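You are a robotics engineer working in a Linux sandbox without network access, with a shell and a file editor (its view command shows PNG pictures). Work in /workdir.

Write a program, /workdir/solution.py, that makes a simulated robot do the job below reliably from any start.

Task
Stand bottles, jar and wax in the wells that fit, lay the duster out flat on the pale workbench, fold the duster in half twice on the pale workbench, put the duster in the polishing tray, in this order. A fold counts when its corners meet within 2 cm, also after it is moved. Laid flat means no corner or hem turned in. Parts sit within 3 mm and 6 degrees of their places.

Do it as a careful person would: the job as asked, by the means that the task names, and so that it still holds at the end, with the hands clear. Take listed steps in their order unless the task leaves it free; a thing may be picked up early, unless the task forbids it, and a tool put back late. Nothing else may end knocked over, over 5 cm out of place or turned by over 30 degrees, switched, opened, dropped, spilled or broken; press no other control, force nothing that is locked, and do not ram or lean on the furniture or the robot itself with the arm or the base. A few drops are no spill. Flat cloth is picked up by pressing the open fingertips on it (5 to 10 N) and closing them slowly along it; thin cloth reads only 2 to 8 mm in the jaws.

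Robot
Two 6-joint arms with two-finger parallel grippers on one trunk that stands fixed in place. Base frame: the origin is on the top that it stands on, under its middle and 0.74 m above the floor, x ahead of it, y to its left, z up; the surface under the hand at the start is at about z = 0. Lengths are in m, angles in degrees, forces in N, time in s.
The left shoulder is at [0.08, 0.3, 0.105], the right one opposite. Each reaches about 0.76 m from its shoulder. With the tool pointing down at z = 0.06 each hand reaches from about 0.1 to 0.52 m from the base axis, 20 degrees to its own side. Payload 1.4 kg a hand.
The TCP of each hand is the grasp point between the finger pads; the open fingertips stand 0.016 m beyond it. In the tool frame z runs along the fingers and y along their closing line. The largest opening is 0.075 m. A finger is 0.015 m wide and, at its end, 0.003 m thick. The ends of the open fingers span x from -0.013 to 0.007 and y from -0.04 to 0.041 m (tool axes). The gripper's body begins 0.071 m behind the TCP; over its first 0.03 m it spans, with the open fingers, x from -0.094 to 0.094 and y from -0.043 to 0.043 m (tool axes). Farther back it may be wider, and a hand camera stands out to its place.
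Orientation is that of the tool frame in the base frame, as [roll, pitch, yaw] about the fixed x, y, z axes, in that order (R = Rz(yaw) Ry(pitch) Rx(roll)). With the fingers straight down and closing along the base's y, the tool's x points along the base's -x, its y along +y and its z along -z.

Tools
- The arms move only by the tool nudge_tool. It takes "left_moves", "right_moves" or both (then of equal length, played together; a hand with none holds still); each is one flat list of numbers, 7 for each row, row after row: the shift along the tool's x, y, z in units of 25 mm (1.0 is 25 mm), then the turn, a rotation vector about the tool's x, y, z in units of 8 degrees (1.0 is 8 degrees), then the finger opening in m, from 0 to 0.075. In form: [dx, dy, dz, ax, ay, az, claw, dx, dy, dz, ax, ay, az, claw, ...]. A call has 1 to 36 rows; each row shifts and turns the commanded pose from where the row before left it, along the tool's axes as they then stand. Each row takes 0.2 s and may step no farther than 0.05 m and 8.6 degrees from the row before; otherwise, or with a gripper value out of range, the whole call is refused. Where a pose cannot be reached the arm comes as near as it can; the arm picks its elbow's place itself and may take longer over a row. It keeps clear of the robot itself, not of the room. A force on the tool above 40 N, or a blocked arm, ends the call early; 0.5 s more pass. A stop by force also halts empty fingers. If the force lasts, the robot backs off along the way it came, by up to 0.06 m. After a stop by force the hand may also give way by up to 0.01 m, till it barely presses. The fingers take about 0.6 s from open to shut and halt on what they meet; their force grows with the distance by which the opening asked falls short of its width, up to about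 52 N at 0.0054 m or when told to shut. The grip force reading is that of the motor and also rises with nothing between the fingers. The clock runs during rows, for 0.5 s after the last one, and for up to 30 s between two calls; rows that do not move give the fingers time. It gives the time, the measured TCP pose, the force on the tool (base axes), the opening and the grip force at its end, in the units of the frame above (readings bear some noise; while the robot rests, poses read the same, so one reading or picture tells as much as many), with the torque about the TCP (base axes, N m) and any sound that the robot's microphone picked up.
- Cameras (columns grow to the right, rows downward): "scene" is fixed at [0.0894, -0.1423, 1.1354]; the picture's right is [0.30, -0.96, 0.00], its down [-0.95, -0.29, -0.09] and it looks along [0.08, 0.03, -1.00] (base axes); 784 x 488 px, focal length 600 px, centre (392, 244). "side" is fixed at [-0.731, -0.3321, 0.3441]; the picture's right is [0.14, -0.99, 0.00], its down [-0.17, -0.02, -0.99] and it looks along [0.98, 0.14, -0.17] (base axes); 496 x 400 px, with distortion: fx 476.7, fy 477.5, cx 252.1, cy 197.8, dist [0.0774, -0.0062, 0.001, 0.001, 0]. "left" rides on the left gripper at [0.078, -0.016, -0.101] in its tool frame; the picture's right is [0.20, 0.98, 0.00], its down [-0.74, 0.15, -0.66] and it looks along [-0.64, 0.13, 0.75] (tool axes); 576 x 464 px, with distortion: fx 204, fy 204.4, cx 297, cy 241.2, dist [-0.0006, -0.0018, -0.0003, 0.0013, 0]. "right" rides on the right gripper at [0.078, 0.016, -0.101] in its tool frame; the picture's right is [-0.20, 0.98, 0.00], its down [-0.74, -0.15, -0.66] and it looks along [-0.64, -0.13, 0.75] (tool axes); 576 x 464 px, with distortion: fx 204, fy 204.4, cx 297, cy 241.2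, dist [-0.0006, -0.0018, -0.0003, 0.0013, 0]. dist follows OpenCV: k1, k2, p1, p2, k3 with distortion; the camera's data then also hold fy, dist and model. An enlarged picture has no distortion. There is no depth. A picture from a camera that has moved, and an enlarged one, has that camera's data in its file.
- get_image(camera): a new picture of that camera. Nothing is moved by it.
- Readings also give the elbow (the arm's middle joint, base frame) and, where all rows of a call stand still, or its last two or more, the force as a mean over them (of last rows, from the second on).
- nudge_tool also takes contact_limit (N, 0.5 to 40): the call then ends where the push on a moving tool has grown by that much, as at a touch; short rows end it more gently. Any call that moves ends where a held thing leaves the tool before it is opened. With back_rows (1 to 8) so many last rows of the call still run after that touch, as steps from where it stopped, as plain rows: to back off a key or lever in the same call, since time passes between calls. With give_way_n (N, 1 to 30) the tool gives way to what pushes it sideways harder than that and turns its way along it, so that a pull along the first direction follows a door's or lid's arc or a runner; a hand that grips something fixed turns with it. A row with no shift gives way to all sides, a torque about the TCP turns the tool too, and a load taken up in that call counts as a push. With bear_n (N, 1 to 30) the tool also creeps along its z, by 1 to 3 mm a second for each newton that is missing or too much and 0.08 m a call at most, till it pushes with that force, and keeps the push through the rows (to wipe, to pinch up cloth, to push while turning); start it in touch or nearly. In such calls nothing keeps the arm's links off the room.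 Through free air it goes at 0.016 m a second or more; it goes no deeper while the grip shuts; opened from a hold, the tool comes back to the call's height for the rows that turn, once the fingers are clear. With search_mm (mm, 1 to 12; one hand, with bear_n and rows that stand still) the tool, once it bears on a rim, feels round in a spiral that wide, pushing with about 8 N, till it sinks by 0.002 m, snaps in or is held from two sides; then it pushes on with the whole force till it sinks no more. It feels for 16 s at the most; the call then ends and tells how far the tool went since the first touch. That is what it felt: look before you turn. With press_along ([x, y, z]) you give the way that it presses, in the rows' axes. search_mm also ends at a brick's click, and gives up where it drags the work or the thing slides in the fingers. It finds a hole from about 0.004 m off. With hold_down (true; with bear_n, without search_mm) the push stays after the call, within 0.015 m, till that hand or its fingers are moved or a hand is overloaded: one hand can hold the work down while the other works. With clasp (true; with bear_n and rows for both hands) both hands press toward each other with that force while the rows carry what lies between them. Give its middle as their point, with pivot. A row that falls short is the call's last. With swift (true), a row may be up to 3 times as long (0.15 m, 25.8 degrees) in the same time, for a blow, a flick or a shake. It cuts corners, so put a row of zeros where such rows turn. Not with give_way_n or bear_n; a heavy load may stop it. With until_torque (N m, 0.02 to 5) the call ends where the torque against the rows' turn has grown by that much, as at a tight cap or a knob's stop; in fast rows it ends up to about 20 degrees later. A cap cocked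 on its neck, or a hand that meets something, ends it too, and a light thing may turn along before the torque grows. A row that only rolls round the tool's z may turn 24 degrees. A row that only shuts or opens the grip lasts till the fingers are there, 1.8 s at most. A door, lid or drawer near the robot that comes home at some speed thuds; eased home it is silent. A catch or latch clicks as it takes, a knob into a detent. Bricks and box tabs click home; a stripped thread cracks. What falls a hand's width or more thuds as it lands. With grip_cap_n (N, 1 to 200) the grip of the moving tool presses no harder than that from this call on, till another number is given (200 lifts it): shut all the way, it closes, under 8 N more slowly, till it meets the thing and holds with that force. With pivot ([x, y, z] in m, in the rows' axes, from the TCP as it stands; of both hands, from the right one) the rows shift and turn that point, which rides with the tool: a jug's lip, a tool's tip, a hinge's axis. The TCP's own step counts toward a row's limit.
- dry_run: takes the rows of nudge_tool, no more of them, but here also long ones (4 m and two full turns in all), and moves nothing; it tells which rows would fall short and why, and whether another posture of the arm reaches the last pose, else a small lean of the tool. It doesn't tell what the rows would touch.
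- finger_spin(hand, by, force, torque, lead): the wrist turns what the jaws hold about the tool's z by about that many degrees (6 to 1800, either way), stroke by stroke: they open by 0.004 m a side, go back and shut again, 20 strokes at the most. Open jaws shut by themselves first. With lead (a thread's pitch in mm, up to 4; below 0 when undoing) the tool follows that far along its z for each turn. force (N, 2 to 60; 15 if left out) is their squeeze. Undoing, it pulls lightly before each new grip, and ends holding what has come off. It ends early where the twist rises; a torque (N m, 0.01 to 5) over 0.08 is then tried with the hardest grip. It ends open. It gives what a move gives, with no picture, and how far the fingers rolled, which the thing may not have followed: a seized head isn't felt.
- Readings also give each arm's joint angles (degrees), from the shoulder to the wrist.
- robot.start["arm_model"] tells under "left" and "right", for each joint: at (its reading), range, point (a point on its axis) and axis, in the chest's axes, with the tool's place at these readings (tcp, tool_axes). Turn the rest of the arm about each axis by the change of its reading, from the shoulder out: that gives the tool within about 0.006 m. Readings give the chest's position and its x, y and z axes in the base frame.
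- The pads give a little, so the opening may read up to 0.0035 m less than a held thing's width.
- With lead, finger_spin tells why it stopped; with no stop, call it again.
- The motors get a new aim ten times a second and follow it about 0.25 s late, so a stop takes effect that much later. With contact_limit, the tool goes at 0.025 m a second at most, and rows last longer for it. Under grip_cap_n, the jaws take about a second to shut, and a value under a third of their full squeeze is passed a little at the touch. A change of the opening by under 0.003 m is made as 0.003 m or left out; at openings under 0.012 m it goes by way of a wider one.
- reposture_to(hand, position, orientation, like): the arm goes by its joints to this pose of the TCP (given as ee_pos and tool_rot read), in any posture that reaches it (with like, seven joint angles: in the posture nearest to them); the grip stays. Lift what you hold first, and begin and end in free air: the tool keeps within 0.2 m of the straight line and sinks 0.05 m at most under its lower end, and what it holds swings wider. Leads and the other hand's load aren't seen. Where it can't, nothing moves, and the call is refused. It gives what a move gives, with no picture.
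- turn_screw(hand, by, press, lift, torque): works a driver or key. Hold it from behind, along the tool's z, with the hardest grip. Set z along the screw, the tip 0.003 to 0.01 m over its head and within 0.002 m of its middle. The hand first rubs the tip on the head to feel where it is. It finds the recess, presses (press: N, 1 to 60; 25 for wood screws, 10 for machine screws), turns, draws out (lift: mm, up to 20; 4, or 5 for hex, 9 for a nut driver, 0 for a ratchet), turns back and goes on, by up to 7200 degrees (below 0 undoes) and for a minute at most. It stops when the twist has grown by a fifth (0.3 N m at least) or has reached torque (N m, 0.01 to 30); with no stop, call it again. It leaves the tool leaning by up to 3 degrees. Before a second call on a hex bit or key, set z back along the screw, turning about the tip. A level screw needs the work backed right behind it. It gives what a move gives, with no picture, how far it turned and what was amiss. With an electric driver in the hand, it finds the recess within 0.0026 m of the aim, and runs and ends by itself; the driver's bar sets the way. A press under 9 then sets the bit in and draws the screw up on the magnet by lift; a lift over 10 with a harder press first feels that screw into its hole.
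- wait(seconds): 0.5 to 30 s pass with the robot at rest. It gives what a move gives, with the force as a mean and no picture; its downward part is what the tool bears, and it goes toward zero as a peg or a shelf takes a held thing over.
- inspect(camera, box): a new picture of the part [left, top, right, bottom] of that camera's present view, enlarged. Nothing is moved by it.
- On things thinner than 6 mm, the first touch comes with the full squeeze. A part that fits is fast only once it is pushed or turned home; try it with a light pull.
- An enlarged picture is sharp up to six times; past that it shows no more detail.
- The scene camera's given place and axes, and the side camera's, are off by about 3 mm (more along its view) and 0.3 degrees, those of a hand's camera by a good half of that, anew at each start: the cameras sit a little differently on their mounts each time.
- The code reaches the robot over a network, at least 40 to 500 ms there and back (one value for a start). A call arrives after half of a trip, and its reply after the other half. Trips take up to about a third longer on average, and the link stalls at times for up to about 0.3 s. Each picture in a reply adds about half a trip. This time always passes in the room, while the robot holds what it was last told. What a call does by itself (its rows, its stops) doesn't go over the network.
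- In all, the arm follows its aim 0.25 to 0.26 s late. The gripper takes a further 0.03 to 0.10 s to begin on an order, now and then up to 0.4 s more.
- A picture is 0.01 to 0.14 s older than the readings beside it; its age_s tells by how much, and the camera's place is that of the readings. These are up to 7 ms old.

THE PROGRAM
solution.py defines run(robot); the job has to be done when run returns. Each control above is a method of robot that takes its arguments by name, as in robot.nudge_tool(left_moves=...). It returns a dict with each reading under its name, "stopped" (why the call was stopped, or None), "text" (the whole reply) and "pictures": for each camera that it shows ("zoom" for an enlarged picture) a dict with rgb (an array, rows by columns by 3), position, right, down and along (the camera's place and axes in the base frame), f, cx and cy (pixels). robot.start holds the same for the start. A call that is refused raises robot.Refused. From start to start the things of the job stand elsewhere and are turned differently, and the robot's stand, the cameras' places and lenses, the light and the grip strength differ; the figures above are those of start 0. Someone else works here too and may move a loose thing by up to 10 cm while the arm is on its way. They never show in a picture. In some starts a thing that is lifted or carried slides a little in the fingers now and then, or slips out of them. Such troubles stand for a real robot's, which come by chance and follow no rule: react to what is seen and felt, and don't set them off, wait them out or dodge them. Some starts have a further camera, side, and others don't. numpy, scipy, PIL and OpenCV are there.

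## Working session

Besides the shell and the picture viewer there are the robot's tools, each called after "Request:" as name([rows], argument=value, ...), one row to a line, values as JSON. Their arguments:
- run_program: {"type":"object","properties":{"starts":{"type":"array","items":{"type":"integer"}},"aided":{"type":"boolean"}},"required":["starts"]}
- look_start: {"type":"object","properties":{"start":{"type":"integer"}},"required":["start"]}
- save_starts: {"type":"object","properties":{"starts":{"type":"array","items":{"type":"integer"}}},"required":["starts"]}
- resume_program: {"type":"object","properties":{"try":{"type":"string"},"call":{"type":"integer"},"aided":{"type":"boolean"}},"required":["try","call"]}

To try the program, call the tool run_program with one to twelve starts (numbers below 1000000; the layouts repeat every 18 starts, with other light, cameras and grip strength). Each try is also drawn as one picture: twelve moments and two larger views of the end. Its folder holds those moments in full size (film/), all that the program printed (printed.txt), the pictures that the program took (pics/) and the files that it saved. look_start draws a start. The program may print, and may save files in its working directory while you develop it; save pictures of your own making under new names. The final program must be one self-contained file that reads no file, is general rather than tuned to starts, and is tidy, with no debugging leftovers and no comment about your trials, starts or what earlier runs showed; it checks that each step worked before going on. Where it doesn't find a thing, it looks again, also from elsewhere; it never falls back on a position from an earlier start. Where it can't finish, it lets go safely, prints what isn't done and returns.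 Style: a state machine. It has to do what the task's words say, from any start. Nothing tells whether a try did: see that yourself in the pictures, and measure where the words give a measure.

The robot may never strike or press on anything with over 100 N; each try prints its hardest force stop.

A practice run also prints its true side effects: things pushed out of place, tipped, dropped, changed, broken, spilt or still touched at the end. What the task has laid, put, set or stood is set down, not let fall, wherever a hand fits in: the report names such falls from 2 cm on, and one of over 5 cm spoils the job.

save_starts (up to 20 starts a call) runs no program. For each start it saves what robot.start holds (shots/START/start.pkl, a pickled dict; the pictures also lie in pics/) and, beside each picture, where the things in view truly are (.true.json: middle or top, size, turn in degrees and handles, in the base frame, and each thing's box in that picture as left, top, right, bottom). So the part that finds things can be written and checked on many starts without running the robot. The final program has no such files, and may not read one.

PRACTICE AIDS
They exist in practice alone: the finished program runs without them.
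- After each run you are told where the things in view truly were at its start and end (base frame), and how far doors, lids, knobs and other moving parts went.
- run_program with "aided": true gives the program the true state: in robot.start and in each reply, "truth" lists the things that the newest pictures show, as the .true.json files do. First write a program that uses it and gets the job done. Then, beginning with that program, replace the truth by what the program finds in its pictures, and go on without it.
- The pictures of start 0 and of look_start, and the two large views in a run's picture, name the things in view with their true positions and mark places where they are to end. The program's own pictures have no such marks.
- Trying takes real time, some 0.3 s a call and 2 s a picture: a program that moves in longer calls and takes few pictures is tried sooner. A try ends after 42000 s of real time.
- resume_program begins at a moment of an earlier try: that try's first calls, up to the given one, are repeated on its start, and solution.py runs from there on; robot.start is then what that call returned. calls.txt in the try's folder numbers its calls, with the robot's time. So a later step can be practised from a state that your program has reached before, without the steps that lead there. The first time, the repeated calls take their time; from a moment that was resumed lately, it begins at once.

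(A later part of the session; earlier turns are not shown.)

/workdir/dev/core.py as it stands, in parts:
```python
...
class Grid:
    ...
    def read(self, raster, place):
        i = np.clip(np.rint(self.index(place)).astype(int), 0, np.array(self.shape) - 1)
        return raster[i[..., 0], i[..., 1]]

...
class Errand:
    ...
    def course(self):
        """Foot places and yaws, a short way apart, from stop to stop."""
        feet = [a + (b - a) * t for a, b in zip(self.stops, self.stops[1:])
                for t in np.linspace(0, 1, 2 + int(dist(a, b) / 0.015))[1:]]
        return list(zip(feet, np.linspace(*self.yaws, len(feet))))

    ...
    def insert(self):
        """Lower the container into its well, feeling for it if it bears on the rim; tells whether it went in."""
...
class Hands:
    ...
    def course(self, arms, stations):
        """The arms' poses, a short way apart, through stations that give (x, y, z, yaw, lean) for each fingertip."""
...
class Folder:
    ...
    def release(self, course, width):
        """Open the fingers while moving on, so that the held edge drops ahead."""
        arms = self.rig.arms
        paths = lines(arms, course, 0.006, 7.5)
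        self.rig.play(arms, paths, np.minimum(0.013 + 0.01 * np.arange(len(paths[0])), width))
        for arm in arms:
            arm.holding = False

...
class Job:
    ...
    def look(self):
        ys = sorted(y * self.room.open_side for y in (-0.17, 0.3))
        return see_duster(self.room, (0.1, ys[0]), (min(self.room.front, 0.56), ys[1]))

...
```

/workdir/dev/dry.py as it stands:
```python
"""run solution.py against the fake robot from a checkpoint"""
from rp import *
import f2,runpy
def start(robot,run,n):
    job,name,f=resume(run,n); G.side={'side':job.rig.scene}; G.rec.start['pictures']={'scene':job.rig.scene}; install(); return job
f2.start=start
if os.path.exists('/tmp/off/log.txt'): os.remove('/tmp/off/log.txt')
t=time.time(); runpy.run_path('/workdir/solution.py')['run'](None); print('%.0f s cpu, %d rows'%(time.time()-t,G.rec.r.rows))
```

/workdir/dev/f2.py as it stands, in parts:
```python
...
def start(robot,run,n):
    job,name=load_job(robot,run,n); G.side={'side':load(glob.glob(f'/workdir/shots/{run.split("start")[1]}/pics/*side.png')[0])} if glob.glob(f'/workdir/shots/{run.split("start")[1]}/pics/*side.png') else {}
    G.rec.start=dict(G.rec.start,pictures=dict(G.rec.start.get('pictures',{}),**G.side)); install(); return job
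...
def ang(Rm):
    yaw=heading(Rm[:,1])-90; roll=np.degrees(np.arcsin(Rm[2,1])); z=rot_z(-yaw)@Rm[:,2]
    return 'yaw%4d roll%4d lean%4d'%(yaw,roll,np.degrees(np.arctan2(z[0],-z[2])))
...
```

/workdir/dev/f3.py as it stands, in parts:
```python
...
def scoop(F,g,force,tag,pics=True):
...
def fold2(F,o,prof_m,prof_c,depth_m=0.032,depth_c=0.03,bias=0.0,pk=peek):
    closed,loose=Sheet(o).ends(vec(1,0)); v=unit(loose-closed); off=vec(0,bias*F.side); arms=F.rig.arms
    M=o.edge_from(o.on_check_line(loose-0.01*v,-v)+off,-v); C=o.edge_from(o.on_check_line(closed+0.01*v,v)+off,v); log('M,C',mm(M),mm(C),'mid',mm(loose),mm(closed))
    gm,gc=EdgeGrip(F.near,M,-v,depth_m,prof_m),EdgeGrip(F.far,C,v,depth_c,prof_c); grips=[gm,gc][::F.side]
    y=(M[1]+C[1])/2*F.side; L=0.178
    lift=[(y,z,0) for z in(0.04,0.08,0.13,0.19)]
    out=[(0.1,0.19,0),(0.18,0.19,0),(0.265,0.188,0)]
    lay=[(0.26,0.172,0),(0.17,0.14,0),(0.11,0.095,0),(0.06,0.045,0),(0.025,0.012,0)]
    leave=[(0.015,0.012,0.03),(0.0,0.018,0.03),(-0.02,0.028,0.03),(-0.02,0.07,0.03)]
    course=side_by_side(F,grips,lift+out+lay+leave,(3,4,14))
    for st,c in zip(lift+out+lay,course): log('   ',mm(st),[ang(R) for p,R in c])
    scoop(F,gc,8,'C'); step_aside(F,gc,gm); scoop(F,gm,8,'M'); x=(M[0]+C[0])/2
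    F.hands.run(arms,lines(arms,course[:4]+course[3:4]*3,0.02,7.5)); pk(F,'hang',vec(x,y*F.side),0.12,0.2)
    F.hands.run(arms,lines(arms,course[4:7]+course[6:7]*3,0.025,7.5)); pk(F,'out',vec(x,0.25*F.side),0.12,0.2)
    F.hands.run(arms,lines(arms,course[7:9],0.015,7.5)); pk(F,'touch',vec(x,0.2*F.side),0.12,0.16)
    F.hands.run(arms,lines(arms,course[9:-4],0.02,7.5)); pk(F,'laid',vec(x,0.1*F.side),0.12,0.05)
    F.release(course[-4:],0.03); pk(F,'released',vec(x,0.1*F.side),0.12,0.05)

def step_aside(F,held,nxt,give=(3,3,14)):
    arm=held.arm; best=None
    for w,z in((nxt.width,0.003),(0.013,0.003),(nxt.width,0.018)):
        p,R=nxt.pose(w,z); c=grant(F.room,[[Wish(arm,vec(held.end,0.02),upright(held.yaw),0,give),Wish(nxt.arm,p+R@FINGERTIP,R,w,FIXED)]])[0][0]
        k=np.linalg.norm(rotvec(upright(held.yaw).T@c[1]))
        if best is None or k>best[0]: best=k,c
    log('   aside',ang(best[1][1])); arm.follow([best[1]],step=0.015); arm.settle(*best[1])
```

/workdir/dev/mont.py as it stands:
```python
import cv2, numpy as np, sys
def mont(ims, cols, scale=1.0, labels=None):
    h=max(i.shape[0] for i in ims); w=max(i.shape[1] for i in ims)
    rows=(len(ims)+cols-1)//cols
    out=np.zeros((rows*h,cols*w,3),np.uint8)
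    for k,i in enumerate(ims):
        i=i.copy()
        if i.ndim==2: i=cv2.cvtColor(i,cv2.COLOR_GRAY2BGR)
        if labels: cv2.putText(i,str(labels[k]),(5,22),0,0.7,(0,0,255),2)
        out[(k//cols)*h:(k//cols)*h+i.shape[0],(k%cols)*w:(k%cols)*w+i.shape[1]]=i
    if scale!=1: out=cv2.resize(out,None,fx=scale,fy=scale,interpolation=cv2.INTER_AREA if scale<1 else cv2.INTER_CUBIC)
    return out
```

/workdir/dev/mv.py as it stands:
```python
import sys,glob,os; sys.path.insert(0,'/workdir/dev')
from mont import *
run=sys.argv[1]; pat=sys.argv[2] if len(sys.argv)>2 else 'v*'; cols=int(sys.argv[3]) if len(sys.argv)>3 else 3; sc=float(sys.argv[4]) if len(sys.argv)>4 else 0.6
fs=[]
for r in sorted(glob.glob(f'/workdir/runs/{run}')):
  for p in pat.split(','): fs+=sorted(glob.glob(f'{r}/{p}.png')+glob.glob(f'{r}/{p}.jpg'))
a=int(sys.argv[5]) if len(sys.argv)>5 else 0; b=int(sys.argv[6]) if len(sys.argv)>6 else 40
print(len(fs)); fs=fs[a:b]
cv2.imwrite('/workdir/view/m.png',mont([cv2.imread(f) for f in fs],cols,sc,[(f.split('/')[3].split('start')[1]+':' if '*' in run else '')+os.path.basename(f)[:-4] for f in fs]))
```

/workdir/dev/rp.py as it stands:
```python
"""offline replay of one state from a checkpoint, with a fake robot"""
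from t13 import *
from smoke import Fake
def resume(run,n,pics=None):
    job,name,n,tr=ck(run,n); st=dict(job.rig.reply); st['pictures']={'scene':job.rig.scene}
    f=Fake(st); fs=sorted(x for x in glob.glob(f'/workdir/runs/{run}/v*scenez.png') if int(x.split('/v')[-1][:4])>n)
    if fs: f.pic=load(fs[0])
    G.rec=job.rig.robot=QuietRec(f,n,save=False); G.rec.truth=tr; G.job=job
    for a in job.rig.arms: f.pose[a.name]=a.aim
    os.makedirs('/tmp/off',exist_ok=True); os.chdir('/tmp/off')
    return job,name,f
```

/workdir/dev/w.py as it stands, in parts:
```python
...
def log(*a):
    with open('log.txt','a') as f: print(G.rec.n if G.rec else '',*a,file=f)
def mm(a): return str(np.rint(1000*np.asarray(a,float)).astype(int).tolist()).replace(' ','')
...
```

```bash
cd /workdir; python3 - <<'E'
s=open('dev/f3.py').read()
s=s.replace("scoop(F,gc,8,'C'); step_aside(F,gc,gm); scoop(F,gm,8,'M');","scoop(F,gm,8,'M'); step_aside(F,gm,gc); scoop(F,gc,8,'C');")
s=s.replace("((nxt.width,0.003),(0.013,0.003),(nxt.width,0.018))","((nxt.width,0.003),(0.013,0.003),(nxt.width,0.012))")
s=s.replace("    for st,c in zip(lift+out+lay,course): log('   ',mm(st),[ang(R) for p,R in c])\n","")
s=s.replace("leave=[(0.015,0.012,0.03),(0.0,0.018,0.03),(-0.02,0.028,0.03),(-0.02,0.07,0.03)]","leave=[(0.025,0.012,0.025),(0.025,0.02,0.025),(0.025,0.035,0.025),(0.025,0.07,0.025)]")
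s=s.replace("F.release(course[-4:],0.03); pk(F,'released'","F.release(course[-4:],0.025); pk(F,'released'")
open('dev/f3.py','w').write(s)
E
cat > solution.py <<'E'
import sys; sys.path.insert(0,'/workdir/dev')
import f2
from f3 import *
def run(robot):
    job=f2.start(robot,'085_start9',330); F=job.folder
    o=job.look(); c=[(0.041,-0.002),(0.028,-0.002),(0.013,0.004)]
    fold2(F,o,c,[(0.041,-0.002),(0.028,-0.002),(0.013,0.001)],0.032,0.032,0.018)
    job.look()
E
dev/py dev/dry.py; cat /tmp/off/log.txt | cut -c1-120 | tail -12
```

```text
17 s cpu, 307 rows
333 M,C [379,41] [204,43] mid [379,26] [204,25]
342 M [379,41] 0.0019 [[374,205,1],[373,-152,1],[374,-155,4],[374,199,6]]
342    aside yaw -99 roll -23 lean  39
352 C [204,43] 0.0019 [[374,205,1],[373,-152,1],[374,-155,4],[374,199,6]]
354   hang [0.0019, 0.0019] ['[349,42,190]', '[234,42,190]'] [[374,205,1],[373,-152,1],[374,-155,4],[374,199,6]] [357, 3
356   out [0.0019, 0.0019] ['[349,265,188]', '[234,265,188]'] [[374,205,1],[373,-152,1],[374,-155,4],[374,199,6]] [357, 
358   touch [0.0019, 0.0019] ['[349,170,140]', '[234,170,140]'] [[374,205,1],[373,-152,1],[374,-155,4],[374,199,6]] [357
360   laid [0.0019, 0.0019] ['[349,25,12]', '[234,25,12]'] [[374,205,1],[373,-152,1],[374,-155,4],[374,199,6]] [357, 360
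361   laid [0.0019, 0.0019] ['[349,25,12]', '[234,25,12]'] [[374,205,1],[373,-152,1],[374,-155,4],[374,199,6]] [357, 360
363   released [np.float64(0.025), np.float64(0.025)] ['[349,25,70]', '[234,25,70]'] [[374,205,1],[373,-152,1],[374,-155
364   released [0.025, 0.025] ['[349,25,70]', '[234,25,70]'] [[374,205,1],[373,-152,1],[374,-155,4],[374,199,6]] [357, 3
367 see [[374,205,1],[373,-152,1],[374,-155,4],[374,199,6]] 0.51 top 0.006 share 0.50 [353,176,356,176] stray 4 whole 1 
```

Request:
resume_program(try="085_start9", call=330, aided=true)

```text
start 9: the program ran to its end; ended at 720 s after 43 calls; force stops 0; side effects: none; picture: runs/098_start9/film.png
truly, at the start (base frame, m): polishing tray middle [0.243, -0.012, 0.014], turned 29.0 degrees; shellac bottle middle [0.284, 0.028, 0.054], turned 29.0 degrees; oil bottle middle [0.244, -0.119, 0.046], turned 29.0 degrees; pumice jar middle [0.323, -0.065, 0.034], turned 29.0 degrees; wax stick middle [0.201, -0.029, 0.044], turned 29.0 degrees; duster middle [0.294, 0.571, 0.017], its own corners [[0.241, 0.458, 0.001], [0.215, 0.587, 0.001], [0.411, 0.645, 0.001], [0.406, 0.59, 0.001]], 27% lying open; pale workbench top [0.16, 0.345, 0.0], turned -90.0 degrees; polishing tray top [0.26, -0.043, 0.006], turned 29.0 degrees
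truly, at the end (base frame, m): polishing tray middle [0.279, -0.295, 0.014], turned 90.0 degrees; shellac bottle middle [0.162, -0.38, 0.054], turned 61.0 degrees; oil bottle middle [0.162, -0.325, 0.046], turned 78.0 degrees; pumice jar middle [0.162, -0.265, 0.034], turned 86.0 degrees; wax stick middle [0.162, -0.205, 0.044], turned 97.0 degrees; duster middle [0.257, 0.078, 0.012], its own corners [[0.232, 0.2, 0.001], [0.248, 0.095, 0.0], [0.386, 0.129, 0.001], [0.324, 0.155, 0.001]], 29% lying open; pale workbench top [0.16, 0.345, 0.0], turned -90.0 degrees; polishing tray top [0.315, -0.295, 0.006], turned 90.0 degrees
```

```bash
cd /workdir; cat runs/098_start9/log.txt | cut -c1-200; python3 dev/mv.py 098_start9 'z*,v*side*,o*' 4 0.8
```

```text
333 see [[374,205,1],[373,-152,1],[374,-155,4],[374,199,6]] 0.51 top 0.006 share 0.50 [176,356,176,354] stray 5 whole 1 [357, 360, 7, 4, 351, 354]
333 M,C [379,41] [204,43] mid [379,26] [204,25]
343 M [379,41] 0.0019 [[383,199,1],[389,-131,1],[392,-130,3],[388,179,6]]
343    aside yaw -99 roll -23 lean  39
357 C [204,43] 0.0019 [[372,203,1],[376,-134,1],[385,-121,4],[377,180,6]]
359   hang [0.0019, 0.0019] ['[348,42,190]', '[234,43,181]'] [[230,119,1],[259,-44,1],[379,16,56],[350,81,62]] [165, 189, 139, 145, 166, 71]
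361   out [0.0019, 0.0019] ['[348,266,187]', '[235,264,180]'] [[225,314,1],[266,180,1],[401,247,59],[334,296,60]] [140, 197, 125, 161, 146, 83]
363   touch [0.0019, 0.0019] ['[346,171,140]', '[234,172,132]'] [[210,273,1],[260,162,1],[398,161,10],[335,214,15]] [121, 219, 138, 138, 92, 82]
365   laid [0.0019, 0.0019] ['[348,24,15]', '[237,26,7]'] [[230,198,1],[248,95,0],[386,129,1],[321,156,1]] [104, 170, 100, 142, 95, 70]
366   laid [0.0019, 0.0019] ['[348,24,15]', '[237,26,7]'] [[230,198,1],[248,95,0],[386,129,1],[321,156,1]] [104, 170, 100, 142, 95, 70]
368   released [0.0234, 0.0259] ['[347,25,70]', '[234,26,62]'] [[232,200,1],[248,95,0],[386,129,1],[324,155,1]] [106, 169, 102, 142, 96, 67]
369   released [0.0234, 0.0259] ['[347,25,70]', '[234,26,62]'] [[232,200,1],[248,95,0],[386,129,1],[324,155,1]] [106, 169, 102, 142, 96, 67]
373 see [[232,200,1],[248,95,0],[386,129,1],[324,155,1]] 0.29 top 0.046 share 0.27 [270,142,184,173] stray 46 whole 1 [106, 169, 102, 142, 96, 67]
13
```

View /workdir/view/m.png

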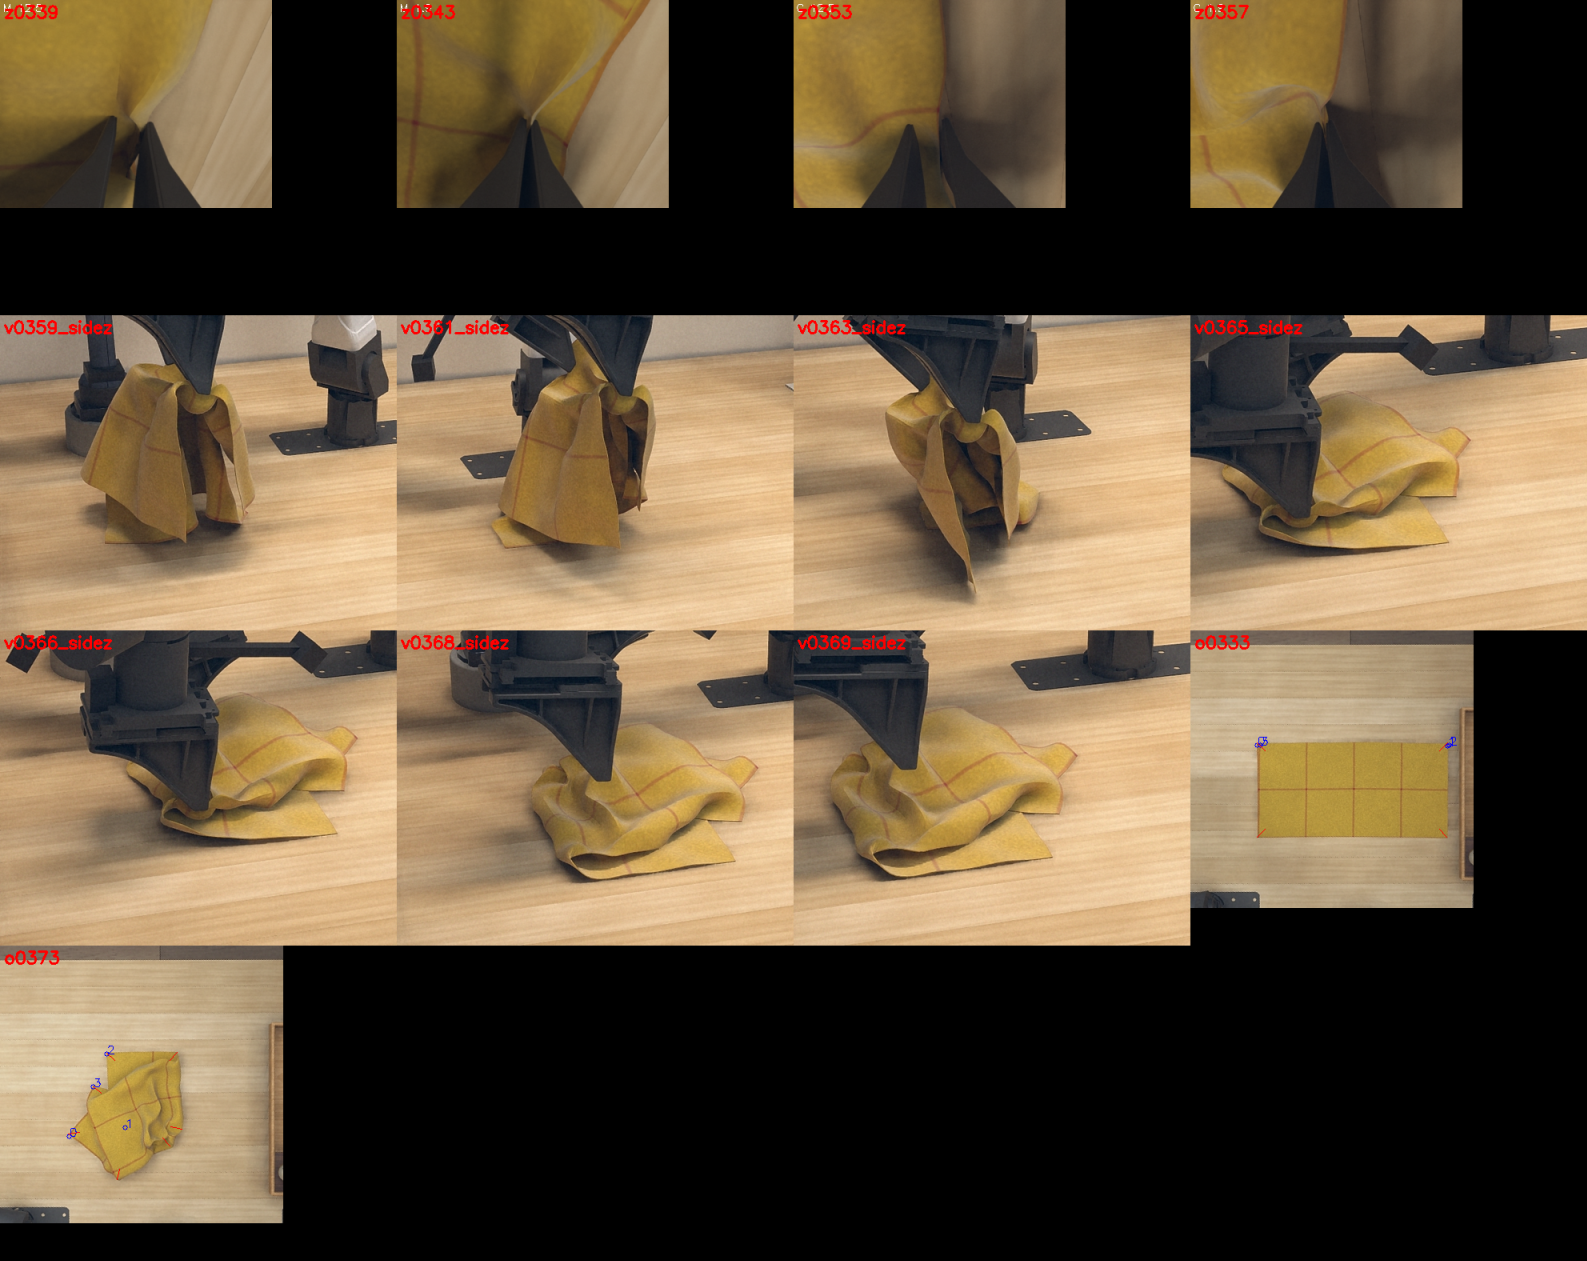

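```bash
cd /workdir && wc -l parts/*.py
```

```text
   162 parts/10_base.py
   275 parts/20_arm.py
   322 parts/30_tray.py
   239 parts/40_room.py
   123 parts/50_slide.py
   176 parts/55_wells.py
   191 parts/60_cloth.py
   187 parts/70_hands.py
   174 parts/80_spread.py
   210 parts/85_fold.py
   158 parts/90_job.py
  2217 total
```

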